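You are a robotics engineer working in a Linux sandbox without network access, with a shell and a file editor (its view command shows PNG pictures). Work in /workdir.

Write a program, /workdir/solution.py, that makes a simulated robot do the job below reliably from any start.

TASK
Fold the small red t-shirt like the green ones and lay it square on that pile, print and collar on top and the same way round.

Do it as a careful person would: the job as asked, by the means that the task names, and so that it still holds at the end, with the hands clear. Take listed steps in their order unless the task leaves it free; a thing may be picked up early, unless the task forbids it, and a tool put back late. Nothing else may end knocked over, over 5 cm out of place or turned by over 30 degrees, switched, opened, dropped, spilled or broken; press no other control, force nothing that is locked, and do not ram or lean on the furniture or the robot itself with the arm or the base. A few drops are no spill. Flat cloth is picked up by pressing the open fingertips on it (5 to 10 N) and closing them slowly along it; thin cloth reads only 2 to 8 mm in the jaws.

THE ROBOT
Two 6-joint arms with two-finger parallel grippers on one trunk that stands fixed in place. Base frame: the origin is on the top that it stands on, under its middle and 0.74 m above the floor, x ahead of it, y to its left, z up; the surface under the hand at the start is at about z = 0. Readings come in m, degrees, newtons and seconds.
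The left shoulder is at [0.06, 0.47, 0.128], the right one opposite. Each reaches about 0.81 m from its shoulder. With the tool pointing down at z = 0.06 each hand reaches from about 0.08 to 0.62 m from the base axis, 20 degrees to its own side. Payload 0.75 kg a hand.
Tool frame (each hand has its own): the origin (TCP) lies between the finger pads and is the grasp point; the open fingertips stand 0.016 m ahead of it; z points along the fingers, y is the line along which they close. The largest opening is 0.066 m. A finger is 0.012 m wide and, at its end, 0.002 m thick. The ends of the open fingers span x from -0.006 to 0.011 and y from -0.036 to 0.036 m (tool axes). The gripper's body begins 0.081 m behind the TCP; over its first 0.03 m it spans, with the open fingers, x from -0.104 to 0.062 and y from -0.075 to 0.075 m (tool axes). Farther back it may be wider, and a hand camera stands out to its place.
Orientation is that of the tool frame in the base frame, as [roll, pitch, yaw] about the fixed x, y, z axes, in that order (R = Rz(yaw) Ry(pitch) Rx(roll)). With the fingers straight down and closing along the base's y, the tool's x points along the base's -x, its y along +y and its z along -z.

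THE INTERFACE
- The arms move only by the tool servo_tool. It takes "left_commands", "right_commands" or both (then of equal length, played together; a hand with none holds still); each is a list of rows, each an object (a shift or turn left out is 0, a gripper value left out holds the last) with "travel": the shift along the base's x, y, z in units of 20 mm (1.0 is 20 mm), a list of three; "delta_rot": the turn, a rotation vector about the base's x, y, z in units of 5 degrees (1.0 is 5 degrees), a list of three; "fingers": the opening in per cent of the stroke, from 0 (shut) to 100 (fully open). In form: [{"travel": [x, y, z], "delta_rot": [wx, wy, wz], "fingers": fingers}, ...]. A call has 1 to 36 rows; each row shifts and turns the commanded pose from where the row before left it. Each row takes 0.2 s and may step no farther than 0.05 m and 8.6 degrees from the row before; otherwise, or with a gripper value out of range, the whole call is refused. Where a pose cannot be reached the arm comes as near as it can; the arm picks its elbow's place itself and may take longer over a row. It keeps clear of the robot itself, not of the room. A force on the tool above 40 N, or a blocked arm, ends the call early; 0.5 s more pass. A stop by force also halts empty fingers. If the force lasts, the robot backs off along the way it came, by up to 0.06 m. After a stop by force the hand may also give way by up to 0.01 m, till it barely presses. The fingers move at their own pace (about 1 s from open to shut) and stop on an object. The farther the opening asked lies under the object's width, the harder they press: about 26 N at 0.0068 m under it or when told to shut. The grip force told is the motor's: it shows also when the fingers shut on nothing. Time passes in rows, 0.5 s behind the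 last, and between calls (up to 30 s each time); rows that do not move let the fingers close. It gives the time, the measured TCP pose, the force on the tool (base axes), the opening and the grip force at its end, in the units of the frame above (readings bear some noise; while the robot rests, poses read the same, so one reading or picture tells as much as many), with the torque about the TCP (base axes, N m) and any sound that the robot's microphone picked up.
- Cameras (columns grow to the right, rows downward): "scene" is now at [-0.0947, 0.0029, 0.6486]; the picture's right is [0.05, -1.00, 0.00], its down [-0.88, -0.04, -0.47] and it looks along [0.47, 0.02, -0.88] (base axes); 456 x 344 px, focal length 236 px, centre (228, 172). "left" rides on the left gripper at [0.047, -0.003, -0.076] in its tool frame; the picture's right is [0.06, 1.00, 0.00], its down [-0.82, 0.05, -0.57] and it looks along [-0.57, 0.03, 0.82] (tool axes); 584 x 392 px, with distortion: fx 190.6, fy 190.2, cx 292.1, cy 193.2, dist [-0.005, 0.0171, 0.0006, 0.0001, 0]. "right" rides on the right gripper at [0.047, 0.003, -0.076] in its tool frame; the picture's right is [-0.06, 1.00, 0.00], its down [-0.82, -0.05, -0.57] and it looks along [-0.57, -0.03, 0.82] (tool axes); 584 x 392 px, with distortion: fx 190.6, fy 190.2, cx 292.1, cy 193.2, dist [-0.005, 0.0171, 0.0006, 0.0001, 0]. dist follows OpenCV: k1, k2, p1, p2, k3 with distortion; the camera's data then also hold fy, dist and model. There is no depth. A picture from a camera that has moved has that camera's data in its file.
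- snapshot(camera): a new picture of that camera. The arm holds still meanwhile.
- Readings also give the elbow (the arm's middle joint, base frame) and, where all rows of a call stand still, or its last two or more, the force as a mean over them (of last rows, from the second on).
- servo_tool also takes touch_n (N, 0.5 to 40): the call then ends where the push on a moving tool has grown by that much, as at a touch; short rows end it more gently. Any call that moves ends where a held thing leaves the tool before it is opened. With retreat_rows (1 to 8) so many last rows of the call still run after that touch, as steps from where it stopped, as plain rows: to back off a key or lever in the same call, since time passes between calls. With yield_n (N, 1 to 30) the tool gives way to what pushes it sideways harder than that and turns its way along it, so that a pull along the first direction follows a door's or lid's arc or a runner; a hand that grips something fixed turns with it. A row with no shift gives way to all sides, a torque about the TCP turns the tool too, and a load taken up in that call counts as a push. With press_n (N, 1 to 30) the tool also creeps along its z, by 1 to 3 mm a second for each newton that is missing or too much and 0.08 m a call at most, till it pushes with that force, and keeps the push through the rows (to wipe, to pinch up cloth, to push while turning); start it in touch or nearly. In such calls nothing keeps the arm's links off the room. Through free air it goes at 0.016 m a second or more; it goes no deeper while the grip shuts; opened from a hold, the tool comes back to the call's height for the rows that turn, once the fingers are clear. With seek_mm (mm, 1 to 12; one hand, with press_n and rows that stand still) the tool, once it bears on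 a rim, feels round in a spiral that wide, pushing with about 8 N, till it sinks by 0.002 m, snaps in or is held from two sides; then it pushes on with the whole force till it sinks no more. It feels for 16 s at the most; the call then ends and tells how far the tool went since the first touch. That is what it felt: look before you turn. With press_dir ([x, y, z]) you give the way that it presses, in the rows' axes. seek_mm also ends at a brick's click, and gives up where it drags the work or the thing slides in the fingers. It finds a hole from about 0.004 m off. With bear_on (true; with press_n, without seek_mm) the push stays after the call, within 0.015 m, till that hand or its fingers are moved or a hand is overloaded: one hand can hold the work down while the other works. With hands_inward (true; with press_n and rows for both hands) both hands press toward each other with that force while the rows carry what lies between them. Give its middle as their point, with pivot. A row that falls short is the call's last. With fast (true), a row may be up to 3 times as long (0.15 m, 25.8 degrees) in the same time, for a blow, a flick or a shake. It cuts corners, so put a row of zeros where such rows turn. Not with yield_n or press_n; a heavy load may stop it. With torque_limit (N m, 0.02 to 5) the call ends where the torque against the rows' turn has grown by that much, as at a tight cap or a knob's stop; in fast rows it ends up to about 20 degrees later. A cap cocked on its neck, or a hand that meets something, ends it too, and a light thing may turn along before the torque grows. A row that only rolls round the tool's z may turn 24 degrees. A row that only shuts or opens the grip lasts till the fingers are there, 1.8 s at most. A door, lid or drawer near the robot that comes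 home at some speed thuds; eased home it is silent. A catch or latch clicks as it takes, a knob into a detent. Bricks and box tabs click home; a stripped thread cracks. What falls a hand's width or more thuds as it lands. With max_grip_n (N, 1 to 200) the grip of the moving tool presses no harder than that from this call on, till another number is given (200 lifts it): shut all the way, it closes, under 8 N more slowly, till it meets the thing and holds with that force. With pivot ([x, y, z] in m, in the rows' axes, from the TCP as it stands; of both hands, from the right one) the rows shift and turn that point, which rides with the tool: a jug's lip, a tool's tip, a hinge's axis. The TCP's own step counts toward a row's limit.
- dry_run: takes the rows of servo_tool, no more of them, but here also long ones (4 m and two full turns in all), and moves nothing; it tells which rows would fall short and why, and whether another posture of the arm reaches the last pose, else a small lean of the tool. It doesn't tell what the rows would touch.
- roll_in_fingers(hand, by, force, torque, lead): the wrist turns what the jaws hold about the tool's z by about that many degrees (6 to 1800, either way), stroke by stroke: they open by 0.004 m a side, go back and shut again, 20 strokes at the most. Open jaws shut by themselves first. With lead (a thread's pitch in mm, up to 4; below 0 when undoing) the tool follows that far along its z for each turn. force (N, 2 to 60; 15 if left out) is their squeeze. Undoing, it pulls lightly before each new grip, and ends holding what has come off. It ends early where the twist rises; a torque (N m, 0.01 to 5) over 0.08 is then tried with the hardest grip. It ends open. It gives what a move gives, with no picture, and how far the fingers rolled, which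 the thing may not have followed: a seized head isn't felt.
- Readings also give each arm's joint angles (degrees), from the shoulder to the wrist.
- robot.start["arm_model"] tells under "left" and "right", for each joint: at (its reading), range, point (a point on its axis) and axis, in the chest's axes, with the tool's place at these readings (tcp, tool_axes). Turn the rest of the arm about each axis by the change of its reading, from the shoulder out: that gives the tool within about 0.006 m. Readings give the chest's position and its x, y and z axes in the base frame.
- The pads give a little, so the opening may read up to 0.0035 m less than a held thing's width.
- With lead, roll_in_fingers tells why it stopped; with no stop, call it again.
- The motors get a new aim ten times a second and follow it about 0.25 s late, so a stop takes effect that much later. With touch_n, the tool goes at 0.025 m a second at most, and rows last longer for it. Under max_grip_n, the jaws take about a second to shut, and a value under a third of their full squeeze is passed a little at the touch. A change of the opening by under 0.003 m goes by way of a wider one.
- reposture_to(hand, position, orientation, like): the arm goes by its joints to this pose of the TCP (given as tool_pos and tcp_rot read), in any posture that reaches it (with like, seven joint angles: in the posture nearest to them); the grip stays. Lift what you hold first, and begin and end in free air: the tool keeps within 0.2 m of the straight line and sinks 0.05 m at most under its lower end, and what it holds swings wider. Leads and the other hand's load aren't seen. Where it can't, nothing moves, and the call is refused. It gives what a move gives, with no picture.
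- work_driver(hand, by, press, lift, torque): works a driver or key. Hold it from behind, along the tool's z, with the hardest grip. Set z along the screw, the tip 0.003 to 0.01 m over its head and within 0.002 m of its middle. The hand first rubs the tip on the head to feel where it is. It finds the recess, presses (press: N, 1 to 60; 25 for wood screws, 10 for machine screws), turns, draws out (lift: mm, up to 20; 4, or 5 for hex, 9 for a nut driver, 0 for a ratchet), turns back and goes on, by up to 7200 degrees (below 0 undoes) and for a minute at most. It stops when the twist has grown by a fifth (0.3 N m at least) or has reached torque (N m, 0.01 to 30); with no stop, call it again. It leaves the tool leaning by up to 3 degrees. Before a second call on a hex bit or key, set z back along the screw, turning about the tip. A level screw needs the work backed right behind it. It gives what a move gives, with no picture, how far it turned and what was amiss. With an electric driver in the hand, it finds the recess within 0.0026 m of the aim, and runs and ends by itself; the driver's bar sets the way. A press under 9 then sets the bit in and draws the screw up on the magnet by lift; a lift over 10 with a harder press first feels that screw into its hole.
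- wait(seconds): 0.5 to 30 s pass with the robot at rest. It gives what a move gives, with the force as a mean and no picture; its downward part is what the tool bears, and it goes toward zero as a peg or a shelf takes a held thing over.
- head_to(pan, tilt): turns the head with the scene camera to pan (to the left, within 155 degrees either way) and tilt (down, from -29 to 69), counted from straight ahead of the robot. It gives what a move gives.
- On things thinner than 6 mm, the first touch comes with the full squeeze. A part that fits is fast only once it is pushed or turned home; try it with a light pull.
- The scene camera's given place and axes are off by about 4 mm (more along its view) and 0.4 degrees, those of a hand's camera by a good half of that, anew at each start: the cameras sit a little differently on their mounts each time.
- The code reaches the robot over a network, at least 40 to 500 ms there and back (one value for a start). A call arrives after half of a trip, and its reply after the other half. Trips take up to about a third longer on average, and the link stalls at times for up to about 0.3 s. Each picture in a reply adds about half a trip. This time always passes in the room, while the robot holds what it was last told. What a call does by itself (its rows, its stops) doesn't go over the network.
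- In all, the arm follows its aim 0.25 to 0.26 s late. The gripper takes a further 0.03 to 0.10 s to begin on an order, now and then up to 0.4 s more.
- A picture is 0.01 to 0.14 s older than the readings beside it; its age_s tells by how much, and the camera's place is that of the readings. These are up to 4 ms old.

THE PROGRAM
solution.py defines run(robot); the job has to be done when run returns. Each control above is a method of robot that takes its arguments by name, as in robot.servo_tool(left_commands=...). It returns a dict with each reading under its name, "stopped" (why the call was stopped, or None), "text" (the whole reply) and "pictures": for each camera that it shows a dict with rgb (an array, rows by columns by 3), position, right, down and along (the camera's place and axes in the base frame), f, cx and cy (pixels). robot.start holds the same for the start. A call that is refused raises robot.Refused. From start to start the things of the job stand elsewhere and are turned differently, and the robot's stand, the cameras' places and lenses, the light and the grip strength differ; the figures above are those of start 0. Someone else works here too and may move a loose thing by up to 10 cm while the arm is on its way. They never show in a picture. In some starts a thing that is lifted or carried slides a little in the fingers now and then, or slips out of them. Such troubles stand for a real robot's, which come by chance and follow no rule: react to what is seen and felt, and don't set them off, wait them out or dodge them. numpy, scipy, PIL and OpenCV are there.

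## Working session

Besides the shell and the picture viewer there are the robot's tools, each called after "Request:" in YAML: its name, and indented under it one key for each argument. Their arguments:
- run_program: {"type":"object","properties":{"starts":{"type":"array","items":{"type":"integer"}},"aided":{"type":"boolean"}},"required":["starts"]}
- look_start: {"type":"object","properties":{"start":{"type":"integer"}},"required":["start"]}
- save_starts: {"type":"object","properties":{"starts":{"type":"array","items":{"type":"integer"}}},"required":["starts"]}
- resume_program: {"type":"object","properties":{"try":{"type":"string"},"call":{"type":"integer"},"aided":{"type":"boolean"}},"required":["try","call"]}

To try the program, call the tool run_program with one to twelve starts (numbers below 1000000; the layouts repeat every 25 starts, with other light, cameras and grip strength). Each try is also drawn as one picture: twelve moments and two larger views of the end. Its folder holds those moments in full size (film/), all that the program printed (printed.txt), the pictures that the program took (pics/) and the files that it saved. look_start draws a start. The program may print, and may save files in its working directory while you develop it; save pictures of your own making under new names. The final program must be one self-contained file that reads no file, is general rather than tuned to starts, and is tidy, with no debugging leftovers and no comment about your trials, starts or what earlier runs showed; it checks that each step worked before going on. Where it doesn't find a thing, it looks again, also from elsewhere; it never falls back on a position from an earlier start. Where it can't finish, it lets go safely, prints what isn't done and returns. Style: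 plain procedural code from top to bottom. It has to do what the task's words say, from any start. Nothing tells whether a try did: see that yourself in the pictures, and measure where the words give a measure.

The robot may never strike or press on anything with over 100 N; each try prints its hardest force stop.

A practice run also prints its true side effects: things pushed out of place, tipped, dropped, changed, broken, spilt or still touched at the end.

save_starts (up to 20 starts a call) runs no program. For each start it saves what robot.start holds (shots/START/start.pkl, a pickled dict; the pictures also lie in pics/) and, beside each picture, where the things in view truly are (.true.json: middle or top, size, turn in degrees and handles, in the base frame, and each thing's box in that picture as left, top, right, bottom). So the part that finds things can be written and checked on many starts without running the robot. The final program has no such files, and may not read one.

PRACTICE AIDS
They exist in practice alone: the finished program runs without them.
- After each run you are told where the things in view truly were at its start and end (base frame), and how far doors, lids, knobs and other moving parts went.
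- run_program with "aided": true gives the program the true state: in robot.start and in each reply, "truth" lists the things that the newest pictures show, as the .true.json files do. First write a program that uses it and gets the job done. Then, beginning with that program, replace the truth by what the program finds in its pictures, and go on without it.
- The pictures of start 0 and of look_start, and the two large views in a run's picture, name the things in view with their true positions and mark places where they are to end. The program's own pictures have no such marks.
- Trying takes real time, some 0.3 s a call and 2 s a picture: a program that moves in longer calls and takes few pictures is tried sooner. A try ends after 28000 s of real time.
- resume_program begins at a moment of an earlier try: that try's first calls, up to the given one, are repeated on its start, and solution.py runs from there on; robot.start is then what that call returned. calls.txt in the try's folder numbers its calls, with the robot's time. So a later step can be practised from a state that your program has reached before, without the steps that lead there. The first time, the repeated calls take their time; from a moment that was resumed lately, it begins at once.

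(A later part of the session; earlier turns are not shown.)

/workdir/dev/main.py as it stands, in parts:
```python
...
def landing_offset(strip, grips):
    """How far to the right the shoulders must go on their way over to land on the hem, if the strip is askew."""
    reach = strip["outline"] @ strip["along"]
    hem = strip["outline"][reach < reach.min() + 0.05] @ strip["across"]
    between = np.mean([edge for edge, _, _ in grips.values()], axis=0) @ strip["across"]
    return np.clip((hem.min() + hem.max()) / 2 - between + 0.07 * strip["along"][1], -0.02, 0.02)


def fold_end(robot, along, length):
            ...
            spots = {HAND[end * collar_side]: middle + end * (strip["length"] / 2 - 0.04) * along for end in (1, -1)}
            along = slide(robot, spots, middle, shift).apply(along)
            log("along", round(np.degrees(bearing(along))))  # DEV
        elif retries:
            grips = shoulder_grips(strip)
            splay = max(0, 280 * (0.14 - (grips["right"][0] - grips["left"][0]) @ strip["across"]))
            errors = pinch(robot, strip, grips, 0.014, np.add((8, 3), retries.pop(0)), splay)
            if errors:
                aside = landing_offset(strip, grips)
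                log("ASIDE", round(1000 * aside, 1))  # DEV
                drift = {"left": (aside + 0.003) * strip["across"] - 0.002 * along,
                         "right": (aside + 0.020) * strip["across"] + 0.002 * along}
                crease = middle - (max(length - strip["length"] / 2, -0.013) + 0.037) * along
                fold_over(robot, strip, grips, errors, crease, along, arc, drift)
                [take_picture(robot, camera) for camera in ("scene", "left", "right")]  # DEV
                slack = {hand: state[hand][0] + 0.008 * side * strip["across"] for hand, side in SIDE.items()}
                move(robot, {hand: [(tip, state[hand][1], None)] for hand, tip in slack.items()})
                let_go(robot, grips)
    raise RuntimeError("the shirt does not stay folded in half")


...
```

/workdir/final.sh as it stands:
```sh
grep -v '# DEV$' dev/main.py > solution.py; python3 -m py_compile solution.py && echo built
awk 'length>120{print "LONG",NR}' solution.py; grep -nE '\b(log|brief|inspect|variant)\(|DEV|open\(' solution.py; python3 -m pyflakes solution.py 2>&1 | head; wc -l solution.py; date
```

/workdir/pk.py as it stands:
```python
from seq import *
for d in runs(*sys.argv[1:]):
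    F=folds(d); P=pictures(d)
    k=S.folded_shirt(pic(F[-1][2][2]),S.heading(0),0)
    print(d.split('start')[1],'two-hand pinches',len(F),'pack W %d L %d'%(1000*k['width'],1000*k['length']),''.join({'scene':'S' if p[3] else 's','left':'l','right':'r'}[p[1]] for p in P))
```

Request:
run_program:
  starts: [313,343,383,1007,1008,1010,1012,1018,1024,1029,1032,1035]
  aided: true

```text
start 313: the program ran to its end; ended at 218 s after 147 calls; force stops 0; side effects: none; picture: runs/052_start313/film.png
truly, at the start (base frame, m): small red t-shirt middle [0.419, -0.028, 0.002], its own corners (two of the hem, then the upper outer ends) [[0.178, -0.18, 0.002], [0.198, 0.152, 0.002], [0.549, 0.216, 0.003], [0.518, -0.287, 0.003]], the middle of its top edge [0.622, -0.041, 0.002], 100% lying open; folded green t-shirt middle [0.347, 0.397, 0.031], turned -76.0 degrees; folded green t-shirt middle [0.357, 0.41, 0.01], turned -79.0 degrees
truly, at the end (base frame, m): small red t-shirt middle [0.332, 0.392, 0.054], its own corners (two of the hem, then the upper outer ends) [[0.393, 0.442, 0.05], [0.421, 0.387, 0.047], [0.364, 0.47, 0.052], [0.377, 0.371, 0.054]], the middle of its top edge [0.45, 0.402, 0.043], 27% lying open; folded green t-shirt middle [0.346, 0.397, 0.031], turned -76.0 degrees; folded green t-shirt middle [0.357, 0.41, 0.01], turned -79.0 degrees; blue work shorts middle [0.325, -0.528, 0.027], its own corners (two of the hem, then the upper outer ends) [[0.363, -0.485, 0.002], [0.236, -0.49, 0.001], [0.296, -0.487, 0.013], [0.325, -0.439, 0.001]], the middle of its top edge [0.184, -0.504, 0.034], 24% lying open; brown sample box right back ear middle [0.351, 0.679, 0.002], turned to 0.0 degrees (shut 90.0, open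 0.0); brown sample box right lid wing middle [0.448, 0.69, 0.002], turned to 0.0 degrees (shut 90.0, open 0.0); brown sample box right side middle [0.253, 0.679, 0.002], turned to 0.0 degrees (shut 90.0, open 0.0)
truly, parts that move: brown sample box right back ear turns from 90 (shut) to 0 (open) degrees: 0 at the start, 0 to 0 on the way, 0 at the end; brown sample box right lid wing turns from 90 (shut) to 0 (open) degrees: 0 at the start, 0 to 0 on the way, 0 at the end; brown sample box right side turns from 90 (shut) to 0 (open) degrees: 0 at the start, 0 to 0 on the way, 0 at the end; brown sample box right front ear turns from 90 (shut) to 0 (open) degrees: -0 at the start, -0 to -0 on the way, -0 at the end; brown sample box lid turns from 90 (shut) to 0 (open) degrees: 0 at the start, 0 to 0 on the way, 0 at the end; brown sample box back wall turns from 90 (shut) to 0 (open) degrees: -0 at the start, -0 to -0 on the way, -0 at the end; brown sample box lid flap turns from 90 (shut) to 0 (open) degrees: 0 at the start, 0 to 0 on the way, 0 at the end; brown sample box front wall turns from 90 (shut) to 0 (open) degrees: -0 at the start, -0 to -0 on the way, -0 at the end
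The shirt lies folded on the pile.

start 343: the program ran to its end; ended at 194 s after 136 calls; force stops 0; side effects: none; picture: runs/052_start343/film.png
truly, at the start (base frame, m): small red t-shirt middle [0.44, -0.052, 0.002], its own corners (two of the hem, then the upper outer ends) [[0.253, -0.267, 0.002], [0.177, 0.058, 0.002], [0.494, 0.22, 0.003], [0.609, -0.271, 0.003]], the middle of its top edge [0.637, -0.005, 0.002], 100% lying open; folded green t-shirt middle [0.348, 0.438, 0.031], turned -93.0 degrees; folded green t-shirt middle [0.358, 0.437, 0.01], turned -96.0 degrees
truly, at the end (base frame, m): small red t-shirt middle [0.33, 0.439, 0.054], its own corners (two of the hem, then the upper outer ends) [[0.417, 0.443, 0.05], [0.434, 0.41, 0.053], [0.366, 0.466, 0.057], [0.282, 0.435, 0.046]], the middle of its top edge [0.441, 0.437, 0.048], 26% lying open; folded green t-shirt middle [0.348, 0.438, 0.031], turned -93.0 degrees; folded green t-shirt middle [0.358, 0.437, 0.01], turned -96.0 degrees; blue work shorts middle [0.325, -0.528, 0.027], its own corners (two of the hem, then the upper outer ends) [[0.363, -0.485, 0.002], [0.236, -0.49, 0.001], [0.295, -0.488, 0.013], [0.325, -0.439, 0.001]], the middle of its top edge [0.184, -0.504, 0.034], 24% lying open; brown sample box right back ear middle [0.352, 0.679, 0.002], turned to 0.0 degrees (shut 90.0, open 0.0); brown sample box right lid wing middle [0.449, 0.689, 0.002], turned to 0.0 degrees (shut 90.0, open 0.0); brown sample box right side middle [0.253, 0.679, 0.002], turned to 0.0 degrees (shut 90.0, open 0.0)
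truly, parts that move: brown sample box right back ear turns from 90 (shut) to 0 (open) degrees: 0 at the start, 0 to 0 on the way, 0 at the end; brown sample box right lid wing turns from 90 (shut) to 0 (open) degrees: 0 at the start, 0 to 0 on the way, 0 at the end; brown sample box right side turns from 90 (shut) to 0 (open) degrees: 0 at the start, 0 to 0 on the way, 0 at the end; brown sample box right front ear turns from 90 (shut) to 0 (open) degrees: -0 at the start, -0 to -0 on the way, -0 at the end; brown sample box lid turns from 90 (shut) to 0 (open) degrees: 0 at the start, 0 to 0 on the way, 0 at the end; brown sample box back wall turns from 90 (shut) to 0 (open) degrees: -0 at the start, -0 to -0 on the way, -0 at the end; brown sample box lid flap turns from 90 (shut) to 0 (open) degrees: 0 at the start, 0 to 0 on the way, 0 at the end; brown sample box front wall turns from 90 (shut) to 0 (open) degrees: -0 at the start, -0 to -0 on the way, -0 at the end
The shirt lies folded on the pile.

start 383: the program ran to its end; ended at 201 s after 143 calls; force stops 0; side effects: none; picture: runs/052_start383/film.png
truly, at the start (base frame, m): small red t-shirt middle [0.417, 0.003, 0.002], its own corners (two of the hem, then the upper outer ends) [[0.24, -0.221, 0.002], [0.149, 0.1, 0.002], [0.459, 0.277, 0.003], [0.596, -0.209, 0.003]], the middle of its top edge [0.612, 0.058, 0.002], 100% lying open; folded green t-shirt middle [0.298, 0.4, 0.031], turned -120.0 degrees; folded green t-shirt middle [0.307, 0.403, 0.01], turned -122.0 degrees; blue work shorts middle [0.325, -0.528, 0.027], its own corners (two of the hem, then the upper outer ends) [[0.363, -0.485, 0.002], [0.236, -0.49, 0.001], [0.296, -0.487, 0.013], [0.325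, -0.439, 0.001]], the middle of its top edge [0.184, -0.504, 0.034], 24% lying open
truly, at the end (base frame, m): small red t-shirt middle [0.29, 0.405, 0.055], its own corners (two of the hem, then the upper outer ends) [[0.397, 0.396, 0.05], [0.364, 0.341, 0.051], [0.263, 0.434, 0.05], [0.284, 0.334, 0.065]], the middle of its top edge [0.384, 0.342, 0.043], 27% lying open; folded green t-shirt middle [0.298, 0.4, 0.031], turned -120.0 degrees; blue work shorts middle [0.325, -0.528, 0.027], its own corners (two of the hem, then the upper outer ends) [[0.363, -0.485, 0.002], [0.236, -0.49, 0.001], [0.296, -0.487, 0.013], [0.325, -0.439, 0.001]], the middle of its top edge [0.184, -0.504, 0.034], 24% lying open; folded green t-shirt middle [0.307, 0.403, 0.01], turned -122.0 degrees; brown sample box right back ear middle [0.351, 0.679, 0.002], turned to 0.0 degrees (shut 90.0, open 0.0); brown sample box right lid wing middle [0.448, 0.69, 0.002], turned to 0.0 degrees (shut 90.0, open 0.0); brown sample box right side middle [0.253, 0.679, 0.002], turned to 0.0 degrees (shut 90.0, open 0.0)
truly, parts that move: brown sample box right back ear turns from 90 (shut) to 0 (open) degrees: 0 at the start, 0 to 0 on the way, 0 at the end; brown sample box right lid wing turns from 90 (shut) to 0 (open) degrees: 0 at the start, 0 to 0 on the way, 0 at the end; brown sample box right side turns from 90 (shut) to 0 (open) degrees: 0 at the start, 0 to 0 on the way, 0 at the end; brown sample box right front ear turns from 90 (shut) to 0 (open) degrees: -0 at the start, -0 to -0 on the way, -0 at the end; brown sample box back wall turns from 90 (shut) to 0 (open) degrees: -0 at the start, -0 to -0 on the way, -0 at the end; brown sample box lid turns from 90 (shut) to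 0 (open) degrees: 0 at the start, 0 to 0 on the way, 0 at the end; brown sample box front wall turns from 90 (shut) to 0 (open) degrees: -0 at the start, -0 to -0 on the way, -0 at the end; brown sample box wall top turns from 90 (shut) to 0 (open) degrees: -0 at the start, -0 to -0 on the way, -0 at the end
The shirt lies folded on the pile.

start 1007: the program ran to its end; ended at 210 s after 140 calls; force stops 0; side effects: none; picture: runs/052_start1007/film.png
truly, at the start (base frame, m): small red t-shirt middle [0.439, 0.158, 0.002], its own corners (two of the hem, then the upper outer ends) [[0.227, -0.033, 0.002], [0.191, 0.298, 0.002], [0.526, 0.421, 0.003], [0.58, -0.081, 0.003]], the middle of its top edge [0.641, 0.18, 0.002], 100% lying open; blue work shorts middle [0.325, -0.328, 0.027], its own corners (two of the hem, then the upper outer ends) [[0.363, -0.285, 0.002], [0.236, -0.29, 0.001], [0.295, -0.288, 0.013], [0.325, -0.239, 0.001]], the middle of its top edge [0.184, -0.304, 0.034], 24% lying open
truly, at the end (base frame, m): small red t-shirt middle [0.28, 0.627, 0.053], its own corners (two of the hem, then the upper outer ends) [[0.373, 0.652, 0.051], [0.373, 0.602, 0.05], [0.305, 0.665, 0.055], [0.306, 0.581, 0.05]], the middle of its top edge [0.391, 0.634, 0.043], 26% lying open; blue work shorts middle [0.325, -0.328, 0.027], its own corners (two of the hem, then the upper outer ends) [[0.363, -0.285, 0.002], [0.236, -0.29, 0.001], [0.295, -0.288, 0.013], [0.325, -0.239, 0.001]], the middle of its top edge [0.184, -0.304, 0.034], 24% lying open; folded green t-shirt middle [0.294, 0.633, 0.031], turned -87.0 degrees; folded green t-shirt middle [0.306, 0.639, 0.01], turned -89.0 degrees
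truly, parts that move: brown sample box right lid wing turns from 90 (shut) to 0 (open) degrees: 0 at the start, 0 to 0 on the way, 0 at the end; brown sample box right back ear turns from 90 (shut) to 0 (open) degrees: 0 at the start, 0 to 0 on the way, 0 at the end; brown sample box right side turns from 90 (shut) to 0 (open) degrees: 0 at the start, 0 to 0 on the way, 0 at the end; brown sample box right front ear turns from 90 (shut) to 0 (open) degrees: -0 at the start, -0 to -0 on the way, -0 at the end; brown sample box back wall turns from 90 (shut) to 0 (open) degrees: -0 at the start, -0 to -0 on the way, -0 at the end; brown sample box lid turns from 90 (shut) to 0 (open) degrees: 0 at the start, 0 to 0 on the way, 0 at the end; brown sample box inner wall turns from 90 (shut) to 0 (open) degrees: -0 at the start, -0 to -0 on the way, -0 at the end; brown sample box front wall turns from 90 (shut) to 0 (open) degrees: -0 at the start, -0 to -0 on the way, -0 at the end
The shirt lies folded on the pile.

start 1008: the program ran to its end; ended at 279 s after 144 calls; force stops 1, the hardest at 40 N; side effects: none; picture: runs/052_start1008/film.png
truly, at the start (base frame, m): small red t-shirt middle [0.417, 0.003, 0.002], its own corners (two of the hem, then the upper outer ends) [[0.24, -0.221, 0.002], [0.149, 0.1, 0.002], [0.459, 0.277, 0.003], [0.596, -0.209, 0.003]], the middle of its top edge [0.612, 0.058, 0.002], 100% lying open; folded green t-shirt middle [0.298, 0.4, 0.031], turned -120.0 degrees; folded green t-shirt middle [0.307, 0.403, 0.01], turned -122.0 degrees; blue work shorts middle [0.325, -0.528, 0.027], its own corners (two of the hem, then the upper outer ends) [[0.363, -0.485, 0.002], [0.236, -0.49, 0.001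], [0.296, -0.487, 0.013], [0.325, -0.439, 0.001]], the middle of its top edge [0.184, -0.504, 0.034], 24% lying open
truly, at the end (base frame, m): small red t-shirt middle [0.287, 0.405, 0.055], its own corners (two of the hem, then the upper outer ends) [[0.376, 0.407, 0.05], [0.345, 0.337, 0.052], [0.272, 0.443, 0.046], [0.286, 0.346, 0.055]], the middle of its top edge [0.388, 0.331, 0.043], 29% lying open; folded green t-shirt middle [0.298, 0.4, 0.031], turned -120.0 degrees; blue work shorts middle [0.325, -0.528, 0.027], its own corners (two of the hem, then the upper outer ends) [[0.363, -0.485, 0.002], [0.236, -0.49, 0.001], [0.296, -0.487, 0.013], [0.325, -0.439, 0.001]], the middle of its top edge [0.184, -0.504, 0.034], 24% lying open; folded green t-shirt middle [0.307, 0.403, 0.01], turned -122.0 degrees; brown sample box right back ear middle [0.351, 0.679, 0.002], turned to 0.0 degrees (shut 90.0, open 0.0); brown sample box right lid wing middle [0.448, 0.69, 0.002], turned to 0.0 degrees (shut 90.0, open 0.0); brown sample box right side middle [0.253, 0.679, 0.002], turned to 0.0 degrees (shut 90.0, open 0.0)
truly, parts that move: brown sample box right back ear turns from 90 (shut) to 0 (open) degrees: 0 at the start, 0 to 0 on the way, 0 at the end; brown sample box right lid wing turns from 90 (shut) to 0 (open) degrees: 0 at the start, 0 to 0 on the way, 0 at the end; brown sample box right side turns from 90 (shut) to 0 (open) degrees: 0 at the start, 0 to 0 on the way, 0 at the end; brown sample box right front ear turns from 90 (shut) to 0 (open) degrees: -0 at the start, -0 to -0 on the way, -0 at the end; brown sample box back wall turns from 90 (shut) to 0 (open) degrees: -0 at the start, -0 to -0 on the way, -0 at the end; brown sample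 box lid turns from 90 (shut) to 0 (open) degrees: 0 at the start, 0 to 0 on the way, 0 at the end; brown sample box front wall turns from 90 (shut) to 0 (open) degrees: -0 at the start, -0 to -0 on the way, -0 at the end; brown sample box wall top turns from 90 (shut) to 0 (open) degrees: -0 at the start, -0 to -0 on the way, -0 at the end
The shirt lies folded on the pile.

start 1010: the program ran to its end; ended at 227 s after 143 calls; force stops 0; side effects: none; picture: runs/052_start1010/film.png
truly, at the start (base frame, m): small red t-shirt middle [0.341, -0.033, 0.002], its own corners (two of the hem, then the upper outer ends) [[0.148, -0.243, 0.002], [0.08, 0.083, 0.002], [0.402, 0.238, 0.003], [0.505, -0.256, 0.003]], the middle of its top edge [0.539, 0.009, 0.002], 100% lying open; folded green t-shirt middle [0.371, 0.443, 0.031], turned -82.0 degrees; folded green t-shirt middle [0.382, 0.453, 0.01], turned -85.0 degrees; blue work shorts middle [0.325, -0.528, 0.027], its own corners (two of the hem, then the upper outer ends) [[0.363, -0.485, 0.002], [0.236, -0.49, 0.001], [0.296, -0.487, 0.013], [0.325, -0.439, 0.001]], the middle of its top edge [0.184, -0.504, 0.034], 24% lying open
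truly, at the end (base frame, m): small red t-shirt middle [0.357, 0.441, 0.054], its own corners (two of the hem, then the upper outer ends) [[0.433, 0.476, 0.05], [0.447, 0.424, 0.048], [0.367, 0.491, 0.05], [0.394, 0.385, 0.06]], the middle of its top edge [0.474, 0.457, 0.045], 27% lying open; folded green t-shirt middle [0.37, 0.443, 0.031], turned -82.0 degrees; folded green t-shirt middle [0.382, 0.453, 0.01], turned -85.0 degrees; blue work shorts middle [0.325, -0.528, 0.027], its own corners (two of the hem, then the upper outer ends) [[0.363, -0.485, 0.002], [0.236, -0.49, 0.001], [0.296, -0.487, 0.013], [0.325, -0.439, 0.001]], the middle of its top edge [0.184, -0.504, 0.034], 24% lying open; brown sample box right back ear middle [0.351, 0.679, 0.002], turned to 0.0 degrees (shut 90.0, open 0.0); brown sample box right lid wing middle [0.448, 0.69, 0.002], turned to 0.0 degrees (shut 90.0, open 0.0); brown sample box right side middle [0.253, 0.679, 0.002], turned to 0.0 degrees (shut 90.0, open 0.0)
truly, parts that move: brown sample box right back ear turns from 90 (shut) to 0 (open) degrees: 0 at the start, 0 to 0 on the way, 0 at the end; brown sample box right lid wing turns from 90 (shut) to 0 (open) degrees: 0 at the start, 0 to 0 on the way, 0 at the end; brown sample box right side turns from 90 (shut) to 0 (open) degrees: 0 at the start, 0 to 0 on the way, 0 at the end; brown sample box lid turns from 90 (shut) to 0 (open) degrees: 0 at the start, 0 to 0 on the way, 0 at the end; brown sample box lid flap turns from 90 (shut) to 0 (open) degrees: 0 at the start, 0 to 0 on the way, 0 at the end; brown sample box right front ear turns from 90 (shut) to 0 (open) degrees: -0 at the start, -0 to -0 on the way, -0 at the end; brown sample box back wall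 turns from 90 (shut) to 0 (open) degrees: -0 at the start, -0 to -0 on the way, -0 at the end; brown sample box front wall turns from 90 (shut) to 0 (open) degrees: -0 at the start, -0 to -0 on the way, -0 at the end
The shirt lies folded on the pile.

start 1012: the program ran to its end; ended at 268 s after 168 calls; force stops 0; side effects: none; picture: runs/052_start1012/film.png
truly, at the start (base frame, m): small red t-shirt middle [0.378, 0.023, 0.002], its own corners (two of the hem, then the upper outer ends) [[0.166, -0.168, 0.002], [0.13, 0.163, 0.002], [0.464, 0.286, 0.002], [0.52, -0.216, 0.003]], the middle of its top edge [0.58, 0.045, 0.002], 100% lying open; folded green t-shirt middle [0.335, 0.409, 0.031], turned -117.0 degrees; folded green t-shirt middle [0.344, 0.413, 0.01], turned -120.0 degrees; blue work shorts middle [0.325, -0.528, 0.027], its own corners (two of the hem, then the upper outer ends) [[0.363, -0.485, 0.002], [0.236, -0.49, 0.001], [0.295, -0.488, 0.013], [0.325, -0.439, 0.001]], the middle of its top edge [0.184, -0.504, 0.034], 24% lying open
truly, at the end (base frame, m): small red t-shirt middle [0.326, 0.411, 0.053], its own corners (two of the hem, then the upper outer ends) [[0.415, 0.405, 0.051], [0.392, 0.346, 0.051], [0.394, 0.438, 0.051], [0.323, 0.36, 0.056]], the middle of its top edge [0.431, 0.35, 0.043], 28% lying open; folded green t-shirt middle [0.335, 0.409, 0.031], turned -117.0 degrees; folded green t-shirt middle [0.344, 0.413, 0.01], turned -120.0 degrees; blue work shorts middle [0.325, -0.528, 0.027], its own corners (two of the hem, then the upper outer ends) [[0.363, -0.485, 0.002], [0.236, -0.49, 0.001], [0.295, -0.488, 0.013], [0.325, -0.439, 0.001]], the middle of its top edge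 [0.184, -0.504, 0.034], 24% lying open; brown sample box right back ear middle [0.352, 0.679, 0.002], turned to 0.0 degrees (shut 90.0, open 0.0); brown sample box right lid wing middle [0.449, 0.689, 0.002], turned to 0.0 degrees (shut 90.0, open 0.0); brown sample box right side middle [0.253, 0.679, 0.002], turned to 0.0 degrees (shut 90.0, open 0.0)
truly, parts that move: brown sample box right back ear turns from 90 (shut) to 0 (open) degrees: 0 at the start, 0 to 0 on the way, 0 at the end; brown sample box right lid wing turns from 90 (shut) to 0 (open) degrees: 0 at the start, 0 to 0 on the way, 0 at the end; brown sample box right side turns from 90 (shut) to 0 (open) degrees: 0 at the start, 0 to 0 on the way, 0 at the end; brown sample box right front ear turns from 90 (shut) to 0 (open) degrees: -0 at the start, -0 to -0 on the way, -0 at the end; brown sample box back wall turns from 90 (shut) to 0 (open) degrees: -0 at the start, -0 to -0 on the way, -0 at the end; brown sample box lid turns from 90 (shut) to 0 (open) degrees: 0 at the start, 0 to 0 on the way, 0 at the end; brown sample box lid flap turns from 90 (shut) to 0 (open) degrees: 0 at the start, 0 to 0 on the way, 0 at the end; brown sample box front wall turns from 90 (shut) to 0 (open) degrees: -0 at the start, -0 to -0 on the way, -0 at the end
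The shirt lies folded on the pile.

start 1018: the program ran to its end; ended at 224 s after 135 calls; force stops 0; side effects: none; picture: runs/052_start1018/film.png
truly, at the start (base frame, m): small red t-shirt middle [0.44, -0.052, 0.002], its own corners (two of the hem, then the upper outer ends) [[0.253, -0.267, 0.002], [0.177, 0.058, 0.002], [0.494, 0.22, 0.003], [0.609, -0.271, 0.003]], the middle of its top edge [0.637, -0.005, 0.002], 100% lying open; folded green t-shirt middle [0.348, 0.438, 0.031], turned -93.0 degrees; folded green t-shirt middle [0.358, 0.437, 0.01], turned -96.0 degrees
truly, at the end (base frame, m): small red t-shirt middle [0.332, 0.433, 0.054], its own corners (two of the hem, then the upper outer ends) [[0.424, 0.446, 0.051], [0.437, 0.403, 0.054], [0.371, 0.468, 0.059], [0.292, 0.418, 0.048]], the middle of its top edge [0.444, 0.429, 0.049], 27% lying open; folded green t-shirt middle [0.348, 0.438, 0.031], turned -93.0 degrees; folded green t-shirt middle [0.358, 0.437, 0.01], turned -96.0 degrees; blue work shorts middle [0.325, -0.528, 0.027], its own corners (two of the hem, then the upper outer ends) [[0.363, -0.485, 0.002], [0.236, -0.49, 0.001], [0.295, -0.488, 0.013], [0.325, -0.439, 0.001]], the middle of its top edge [0.184, -0.504, 0.034], 24% lying open; brown sample box right back ear middle [0.352, 0.679, 0.002], turned to 0.0 degrees (shut 90.0, open 0.0); brown sample box right lid wing middle [0.449, 0.689, 0.002], turned to 0.0 degrees (shut 90.0, open 0.0); brown sample box right side middle [0.253, 0.679, 0.002], turned to 0.0 degrees (shut 90.0, open 0.0)
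truly, parts that move: brown sample box right back ear turns from 90 (shut) to 0 (open) degrees: 0 at the start, 0 to 0 on the way, 0 at the end; brown sample box right lid wing turns from 90 (shut) to 0 (open) degrees: 0 at the start, 0 to 0 on the way, 0 at the end; brown sample box right side turns from 90 (shut) to 0 (open) degrees: 0 at the start, 0 to 0 on the way, 0 at the end; brown sample box right front ear turns from 90 (shut) to 0 (open) degrees: -0 at the start, -0 to -0 on the way, -0 at the end; brown sample box lid turns from 90 (shut) to 0 (open) degrees: 0 at the start, 0 to 0 on the way, 0 at the end; brown sample box back wall turns from 90 (shut) to 0 (open) degrees: -0 at the start, -0 to -0 on the way, -0 at the end; brown sample box lid flap turns from 90 (shut) to 0 (open) degrees: 0 at the start, 0 to 0 on the way, 0 at the end; brown sample box front wall turns from 90 (shut) to 0 (open) degrees: -0 at the start, -0 to -0 on the way, -0 at the end
The shirt lies folded on the pile.

start 1024: the program ran to its end; ended at 248 s after 138 calls; force stops 0; side effects: none; picture: runs/052_start1024/film.png
truly, at the start (base frame, m): small red t-shirt middle [0.388, 0.092, 0.002], its own corners (two of the hem, then the upper outer ends) [[0.139, -0.048, 0.002], [0.177, 0.283, 0.002], [0.531, 0.329, 0.003], [0.471, -0.171, 0.002]], the middle of its top edge [0.59, 0.069, 0.002], 100% lying open; folded green t-shirt middle [0.344, 0.505, 0.031], turned -107.0 degrees; folded green t-shirt middle [0.353, 0.506, 0.01], turned -110.0 degrees; blue work shorts middle [0.325, -0.428, 0.027], its own corners (two of the hem, then the upper outer ends) [[0.363, -0.385, 0.002], [0.236, -0.39, 0.001], [0.296, -0.387, 0.013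], [0.325, -0.339, 0.001]], the middle of its top edge [0.184, -0.404, 0.034], 24% lying open
truly, at the end (base frame, m): small red t-shirt middle [0.331, 0.505, 0.054], its own corners (two of the hem, then the upper outer ends) [[0.421, 0.502, 0.051], [0.4, 0.449, 0.054], [0.384, 0.534, 0.064], [0.307, 0.504, 0.046]], the middle of its top edge [0.441, 0.477, 0.043], 28% lying open; blue work shorts middle [0.325, -0.428, 0.027], its own corners (two of the hem, then the upper outer ends) [[0.363, -0.385, 0.002], [0.236, -0.39, 0.001], [0.296, -0.387, 0.013], [0.325, -0.339, 0.001]], the middle of its top edge [0.184, -0.404, 0.034], 24% lying open; folded green t-shirt middle [0.344, 0.505, 0.031], turned -107.0 degrees; folded green t-shirt middle [0.353, 0.506, 0.01], turned -110.0 degrees
truly, parts that move: brown sample box right back ear turns from 90 (shut) to 0 (open) degrees: 0 at the start, 0 to 0 on the way, 0 at the end; brown sample box right lid wing turns from 90 (shut) to 0 (open) degrees: 0 at the start, 0 to 0 on the way, 0 at the end; brown sample box right side turns from 90 (shut) to 0 (open) degrees: 0 at the start, 0 to 0 on the way, 0 at the end; brown sample box right front ear turns from 90 (shut) to 0 (open) degrees: -0 at the start, -0 to -0 on the way, -0 at the end; brown sample box back wall turns from 90 (shut) to 0 (open) degrees: -0 at the start, -0 to -0 on the way, -0 at the end; brown sample box lid turns from 90 (shut) to 0 (open) degrees: 0 at the start, 0 to 0 on the way, 0 at the end; brown sample box front wall turns from 90 (shut) to 0 (open) degrees: -0 at the start, -0 to -0 on the way, -0 at the end; brown sample box wall top turns from 90 (shut) to 0 (open) degrees: -0 at the start, -0 to -0 on the way, -0 at the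 end
The shirt lies folded on the pile.

start 1029: the program ran to its end; ended at 276 s after 149 calls; force stops 0; side effects: none; picture: runs/052_start1029/film.png
truly, at the start (base frame, m): small red t-shirt middle [0.422, 0.155, 0.002], its own corners (two of the hem, then the upper outer ends) [[0.214, -0.041, 0.002], [0.171, 0.29, 0.002], [0.503, 0.42, 0.003], [0.568, -0.08, 0.003]], the middle of its top edge [0.623, 0.181, 0.002], 100% lying open; blue work shorts middle [0.325, -0.328, 0.027], its own corners (two of the hem, then the upper outer ends) [[0.363, -0.285, 0.002], [0.236, -0.29, 0.001], [0.295, -0.288, 0.013], [0.325, -0.239, 0.001]], the middle of its top edge [0.184, -0.304, 0.034], 24% lying open; folded green t-shirt middle [0.261, 0.639, 0.031], turned -102.0 degrees; folded green t-shirt middle [0.27, 0.637, 0.01], turned -104.0 degrees
truly, at the end (base frame, m): small red t-shirt middle [0.25, 0.635, 0.053], its own corners (two of the hem, then the upper outer ends) [[0.344, 0.66, 0.05], [0.324, 0.583, 0.05], [0.282, 0.655, 0.052], [0.266, 0.566, 0.052]], the middle of its top edge [0.363, 0.611, 0.043], 28% lying open; blue work shorts middle [0.325, -0.328, 0.027], its own corners (two of the hem, then the upper outer ends) [[0.363, -0.285, 0.002], [0.236, -0.29, 0.001], [0.295, -0.288, 0.013], [0.325, -0.239, 0.001]], the middle of its top edge [0.184, -0.304, 0.034], 24% lying open; folded green t-shirt middle [0.26, 0.639, 0.031], turned -102.0 degrees; folded green t-shirt middle [0.27, 0.637, 0.01], turned -104.0 degrees
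truly, parts that move: brown sample box right back ear turns from 90 (shut) to 0 (open) degrees: 0 at the start, 0 to 0 on the way, 0 at the end; brown sample box right side turns from 90 (shut) to 0 (open) degrees: 0 at the start, 0 to 0 on the way, 0 at the end; brown sample box right lid wing turns from 90 (shut) to 0 (open) degrees: 0 at the start, 0 to 0 on the way, 0 at the end; brown sample box right front ear turns from 90 (shut) to 0 (open) degrees: -0 at the start, -0 to -0 on the way, -0 at the end; brown sample box back wall turns from 90 (shut) to 0 (open) degrees: -0 at the start, -0 to -0 on the way, -0 at the end; brown sample box lid turns from 90 (shut) to 0 (open) degrees: 0 at the start, 0 to 0 on the way, 0 at the end; brown sample box lid flap turns from 90 (shut) to 0 (open) degrees: 0 at the start, 0 to 0 on the way, 0 at the end
The shirt lies folded on the pile.

start 1032: the program ran to its end; ended at 277 s after 179 calls; force stops 0; side effects: none; picture: runs/052_start1032/film.png
truly, at the start (base frame, m): small red t-shirt middle [0.439, 0.158, 0.002], its own corners (two of the hem, then the upper outer ends) [[0.227, -0.033, 0.002], [0.191, 0.298, 0.002], [0.526, 0.421, 0.003], [0.58, -0.081, 0.003]], the middle of its top edge [0.641, 0.18, 0.002], 100% lying open; blue work shorts middle [0.325, -0.328, 0.027], its own corners (two of the hem, then the upper outer ends) [[0.363, -0.285, 0.002], [0.236, -0.29, 0.001], [0.295, -0.288, 0.013], [0.325, -0.239, 0.001]], the middle of its top edge [0.184, -0.304, 0.034], 24% lying open; folded green t-shirt middle [0.294, 0.633, 0.031], turned -87.0 degrees; folded green t-shirt middle [0.306, 0.639, 0.01], turned -89.0 degrees
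truly, at the end (base frame, m): small red t-shirt middle [0.276, 0.631, 0.053], its own corners (two of the hem, then the upper outer ends) [[0.373, 0.663, 0.051], [0.378, 0.614, 0.049], [0.297, 0.683, 0.055], [0.273, 0.569, 0.051]], the middle of its top edge [0.39, 0.636, 0.047], 26% lying open; blue work shorts middle [0.325, -0.328, 0.027], its own corners (two of the hem, then the upper outer ends) [[0.363, -0.285, 0.002], [0.236, -0.29, 0.001], [0.295, -0.288, 0.013], [0.325, -0.239, 0.001]], the middle of its top edge [0.184, -0.304, 0.034], 24% lying open; folded green t-shirt middle [0.294, 0.633, 0.031], turned -87.0 degrees; folded green t-shirt middle [0.306, 0.639, 0.01], turned -89.0 degrees
truly, parts that move: brown sample box right lid wing turns from 90 (shut) to 0 (open) degrees: 0 at the start, 0 to 0 on the way, 0 at the end; brown sample box right back ear turns from 90 (shut) to 0 (open) degrees: 0 at the start, 0 to 0 on the way, 0 at the end; brown sample box right side turns from 90 (shut) to 0 (open) degrees: 0 at the start, 0 to 0 on the way, 0 at the end; brown sample box right front ear turns from 90 (shut) to 0 (open) degrees: -0 at the start, -0 to -0 on the way, -0 at the end; brown sample box back wall turns from 90 (shut) to 0 (open) degrees: -0 at the start, -0 to -0 on the way, -0 at the end; brown sample box lid turns from 90 (shut) to 0 (open) degrees: 0 at the start, 0 to 0 on the way, 0 at the end; brown sample box front wall turns from 90 (shut) to 0 (open) degrees: -0 at the start, -0 to -0 on the way, -0 at the end; brown sample box wall top turns from 90 (shut) to 0 (open) degrees: -0 at the start, -0 to -0 on the way, -0 at the end
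The shirt lies folded on the pile.

start 1035: the program ran to its end; ended at 185 s after 148 calls; force stops 0; side effects: none; picture: runs/052_start1035/film.png
truly, at the start (base frame, m): small red t-shirt middle [0.341, -0.033, 0.002], its own corners (two of the hem, then the upper outer ends) [[0.148, -0.243, 0.002], [0.08, 0.083, 0.002], [0.402, 0.238, 0.003], [0.505, -0.256, 0.003]], the middle of its top edge [0.539, 0.009, 0.002], 100% lying open; folded green t-shirt middle [0.371, 0.443, 0.031], turned -82.0 degrees; folded green t-shirt middle [0.382, 0.453, 0.01], turned -85.0 degrees
truly, at the end (base frame, m): small red t-shirt middle [0.354, 0.442, 0.053], its own corners (two of the hem, then the upper outer ends) [[0.418, 0.49, 0.05], [0.43, 0.42, 0.05], [0.37, 0.494, 0.051], [0.393, 0.394, 0.055]], the middle of its top edge [0.481, 0.455, 0.043], 29% lying open; folded green t-shirt middle [0.37, 0.444, 0.031], turned -82.0 degrees; folded green t-shirt middle [0.382, 0.453, 0.01], turned -85.0 degrees; blue work shorts middle [0.325, -0.528, 0.027], its own corners (two of the hem, then the upper outer ends) [[0.363, -0.485, 0.002], [0.236, -0.49, 0.001], [0.296, -0.487, 0.013], [0.325, -0.439, 0.001]], the middle of its top edge [0.184, -0.504, 0.034], 24% lying open; brown sample box right back ear middle [0.351, 0.679, 0.002], turned to 0.0 degrees (shut 90.0, open 0.0); brown sample box right lid wing middle [0.448, 0.69, 0.002], turned to 0.0 degrees (shut 90.0, open 0.0); brown sample box right side middle [0.253, 0.679, 0.002], turned to 0.0 degrees (shut 90.0, open 0.0)
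truly, parts that move: brown sample box right lid wing turns from 90 (shut) to 0 (open) degrees: 0 at the start, 0 to 0 on the way, 0 at the end; brown sample box right back ear turns from 90 (shut) to 0 (open) degrees: 0 at the start, 0 to 0 on the way, 0 at the end; brown sample box right side turns from 90 (shut) to 0 (open) degrees: 0 at the start, 0 to 0 on the way, 0 at the end; brown sample box lid flap turns from 90 (shut) to 0 (open) degrees: 0 at the start, 0 to 0 on the way, 0 at the end; brown sample box lid turns from 90 (shut) to 0 (open) degrees: 0 at the start, 0 to 0 on the way, 0 at the end; brown sample box right front ear turns from 90 (shut) to 0 (open) degrees: -0 at the start, -0 to -0 on the way, -0 at the end; brown sample box back wall turns from 90 (shut) to 0 (open) degrees: -0 at the start, -0 to -0 on the way, -0 at the end; brown sample box front wall turns from 90 (shut) to 0 (open) degrees: -0 at the start, -0 to -0 on the way, -0 at the end
The shirt lies folded on the pile.
```

```bash
cd /workdir && cp dev/main.py dev/main_052.py; python3 -W ignore hp.py 052 12; grep -H ASIDE runs/052*/log.txt | sed 's/.*start//; s/.log.txt:ASIDE//' | tr '\n' ';'; echo; python3 pk.py 052; grep -iE "stopped|above 40" runs/052_start1008/log.txt | cut -c1-300; python3 iv.py 4 052
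```

```text
held, w, beyond, fingers, w, released, w, grip mid, shoulder mid, angle
[[ 313  -18  166   55  -22  138  -15  164   -4   -4    0]
 [ 343   -7  174   23   -4  140   -9  174    1    1    1]
 [ 383  -10  146   44  -14  125  -12  146   -1    0    2]
 [1007   -3  178   39   -2  124    0  172    2    2   -1]
 [1008  -12  157   80  -13  123  -13  150   -1    0    2]
 [1010    2  144   39    0  119  -11  158   -2   -1    4]
 [1012   -3  170   71   -2  130   -2  172   -2   -2    6]
 [1018  -15  164   34  -14  142  -14  170    2    3    0]
 [1024   -6  186   48    0  149   -6  186    2    2    2]
 [1029  -14  167   40  -11  119  -16  164    0   -1   -6]
 [1032   -7  176   30   -7  132   -8  178    1    1    0]
 [1035   -8  166   79   -4  128  -14  158    1    0    5]]
12 [ -8.3 166.3  48.5  -7.7 130.8  -9.9 166.1   0.1   0.2   1.1] [ 5.4 11.8 18.2  6.6  9.3  5.  11.1  1.9  1.8  3. ]
[ 0.7   0.5  -0.11  0.67  0.11  1.    0.55  0.24  0.3   0.23]
1007 4.3;1008 -3.2;1010 -7.7;1012 -8.4;1018 2.5;1024 1.5;1029 8.0;1032 2.5;1035 -5.4;313 -4.1;343 1.1;383 -4.0;
313 two-hand pinches 3 pack W 177 L 217 SSsSsrlsssSsSsrlsssSSsSslrlrsslrSSSSSsSSSslsssssssSl
343 two-hand pinches 3 pack W 184 L 215 SSsSslrsssSsSslrsssSSsSslrlrsslrSSSSSsSSSslsssssssSl
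383 two-hand pinches 3 pack W 190 L 209 SSsSsrlsssSsSsrlsssSSsSslrlrsslrSSSSSsSSSslsssssssSl
1007 two-hand pinches 3 pack W 183 L 216 SSsSslrsssSsSslrsssSSsSslrlrsslrSSSSSsSSSslsssssssSl
1008 two-hand pinches 3 pack W 182 L 223 SSsSsrlsssSsSsrlsssSSsSslrlrsslrSSSSSsSSSslsssssssSl
1010 two-hand pinches 3 pack W 175 L 228 SSsSsrlsssSsSsrlsssSSsSslrlrsslrSSSSSsSSSslsssssssSl
1012 two-hand pinches 3 pack W 186 L 233 SSsSsrlsssSsSsrlsssSSsSslrlrsslrSSSSSsSSSsSSSsSSSslsssssssSl
1018 two-hand pinches 3 pack W 193 L 219 SSsSslrsssSsSslrsssSSsSslrlrsslrSSSSSsSSSslsssssssSl
1024 two-hand pinches 3 pack W 188 L 217 SSsSslrsssSsSslrsssSSsSslrlrsslrSSSSSsSSSslsssssssSl
1029 two-hand pinches 3 pack W 195 L 218 SSsSsSslrsssSsSslrsssSSsSslrlrsslrSSSSSsSSSslsssssssSl
1032 two-hand pinches 5 pack W 181 L 221 SSsSslrsSslrsSslrsssSsSslrsssSSsSslrlrsslrSSSSSsSSSslsssssssSl
1035 two-hand pinches 3 pack W 181 L 229 SSsSsrlsssSsSsrlsssSSsSslrlrsslrSSSSSsSSSslsssssssSl
#79 servo_tool t=161.0 real=848 | l n=10 tip [166  48   4] lag [ 3 -2  4] F [-0.7, 1.3, 5.4] w 12.4 | r n=10 tip [167 -70   4] lag [-1 -1  1] F [-0.6, 1.3, 4.2] w 11.2 stopped in row 6 (left hand): the held thing left the tool; the commanded pose is now the measured one
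#86 servo_tool t=174.7 real=1124 | l n=18 tip [538  50  76] lag [-60  -8  48] F [-0.9, 0.5, -1.9] w 3.4 | r n=18 tip [534 -65  78] lag [-55   4  49] F [8.0, 5.9, 0.4] w 1.9 stopped in row 17 (right hand): the force on the tool passed its limit at 40 N (the readings are from after the stop); the comm
```

View /workdir/pics/m.png

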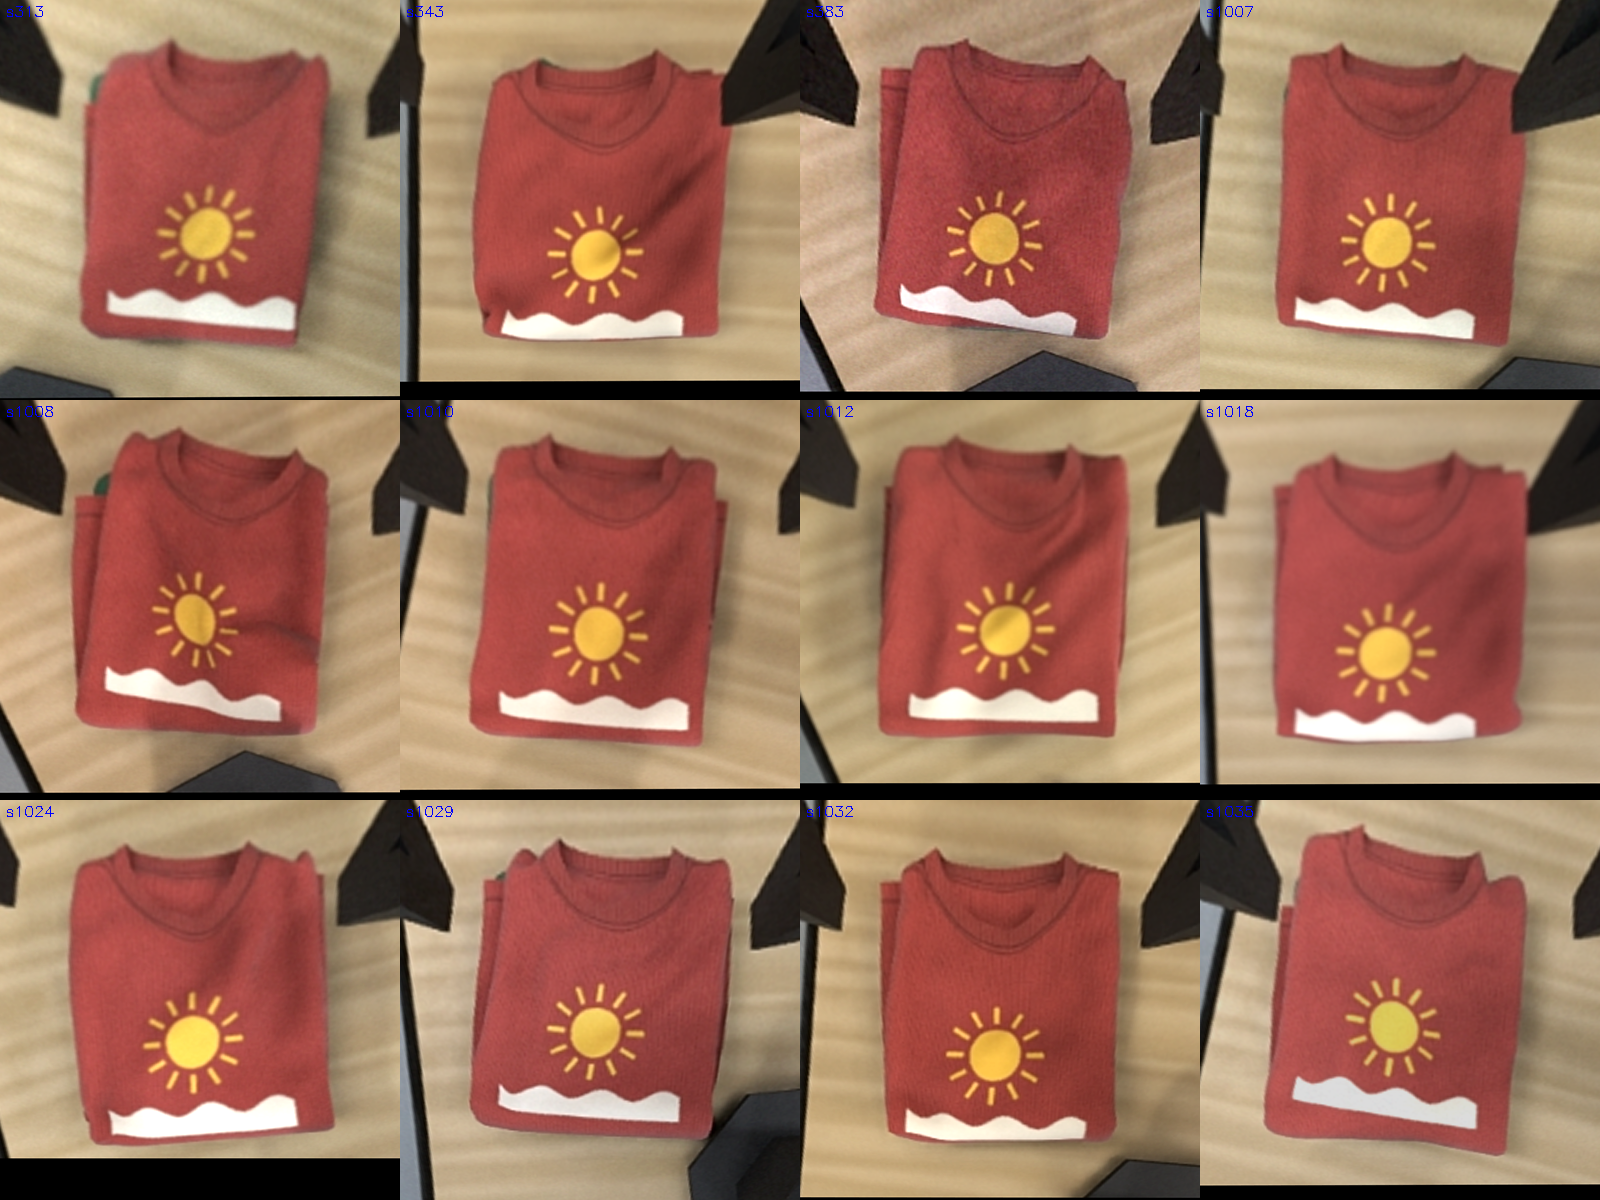

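```bash
cd /workdir && python3 - <<'EOF'
s=open('dev/main.py').read()
old=s[s.index('                aside = landing_offset'):s.index('                crease = middle - (max(length')]
s=s.replace(old,'''                aside = landing_offset(strip, grips) * strip["across"]
                drift = {"left": aside - 0.002 * along, "right": aside + 0.002 * along + 0.017 * strip["across"]}
''')
open('dev/main.py','w').write(s)
EOF
sh final.sh; cp solution.py dev/final_053.py; diff dev/final_046.py solution.py
```

```text
built
python3.13: No module named pyflakes
959 solution.py
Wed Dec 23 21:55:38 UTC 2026
769a770,777
> def landing_offset(strip, grips):
>     """How far to the right the shoulders must go on their way over to land on the hem, if the strip is askew."""
>     reach = strip["outline"] @ strip["along"]
>     hem = strip["outline"][reach < reach.min() + 0.05] @ strip["across"]
>     between = np.mean([edge for edge, _, _ in grips.values()], axis=0) @ strip["across"]
>     return np.clip((hem.min() + hem.max()) / 2 - between + 0.07 * strip["along"][1], -0.02, 0.02)
> 
> 
789c797,798
<                 drift = {"left": -0.002 * along, "right": 0.002 * along + 0.017 * strip["across"]}
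---
>                 aside = landing_offset(strip, grips) * strip["across"]
>                 drift = {"left": aside - 0.002 * along, "right": aside + 0.002 * along + 0.017 * strip["across"]}
```

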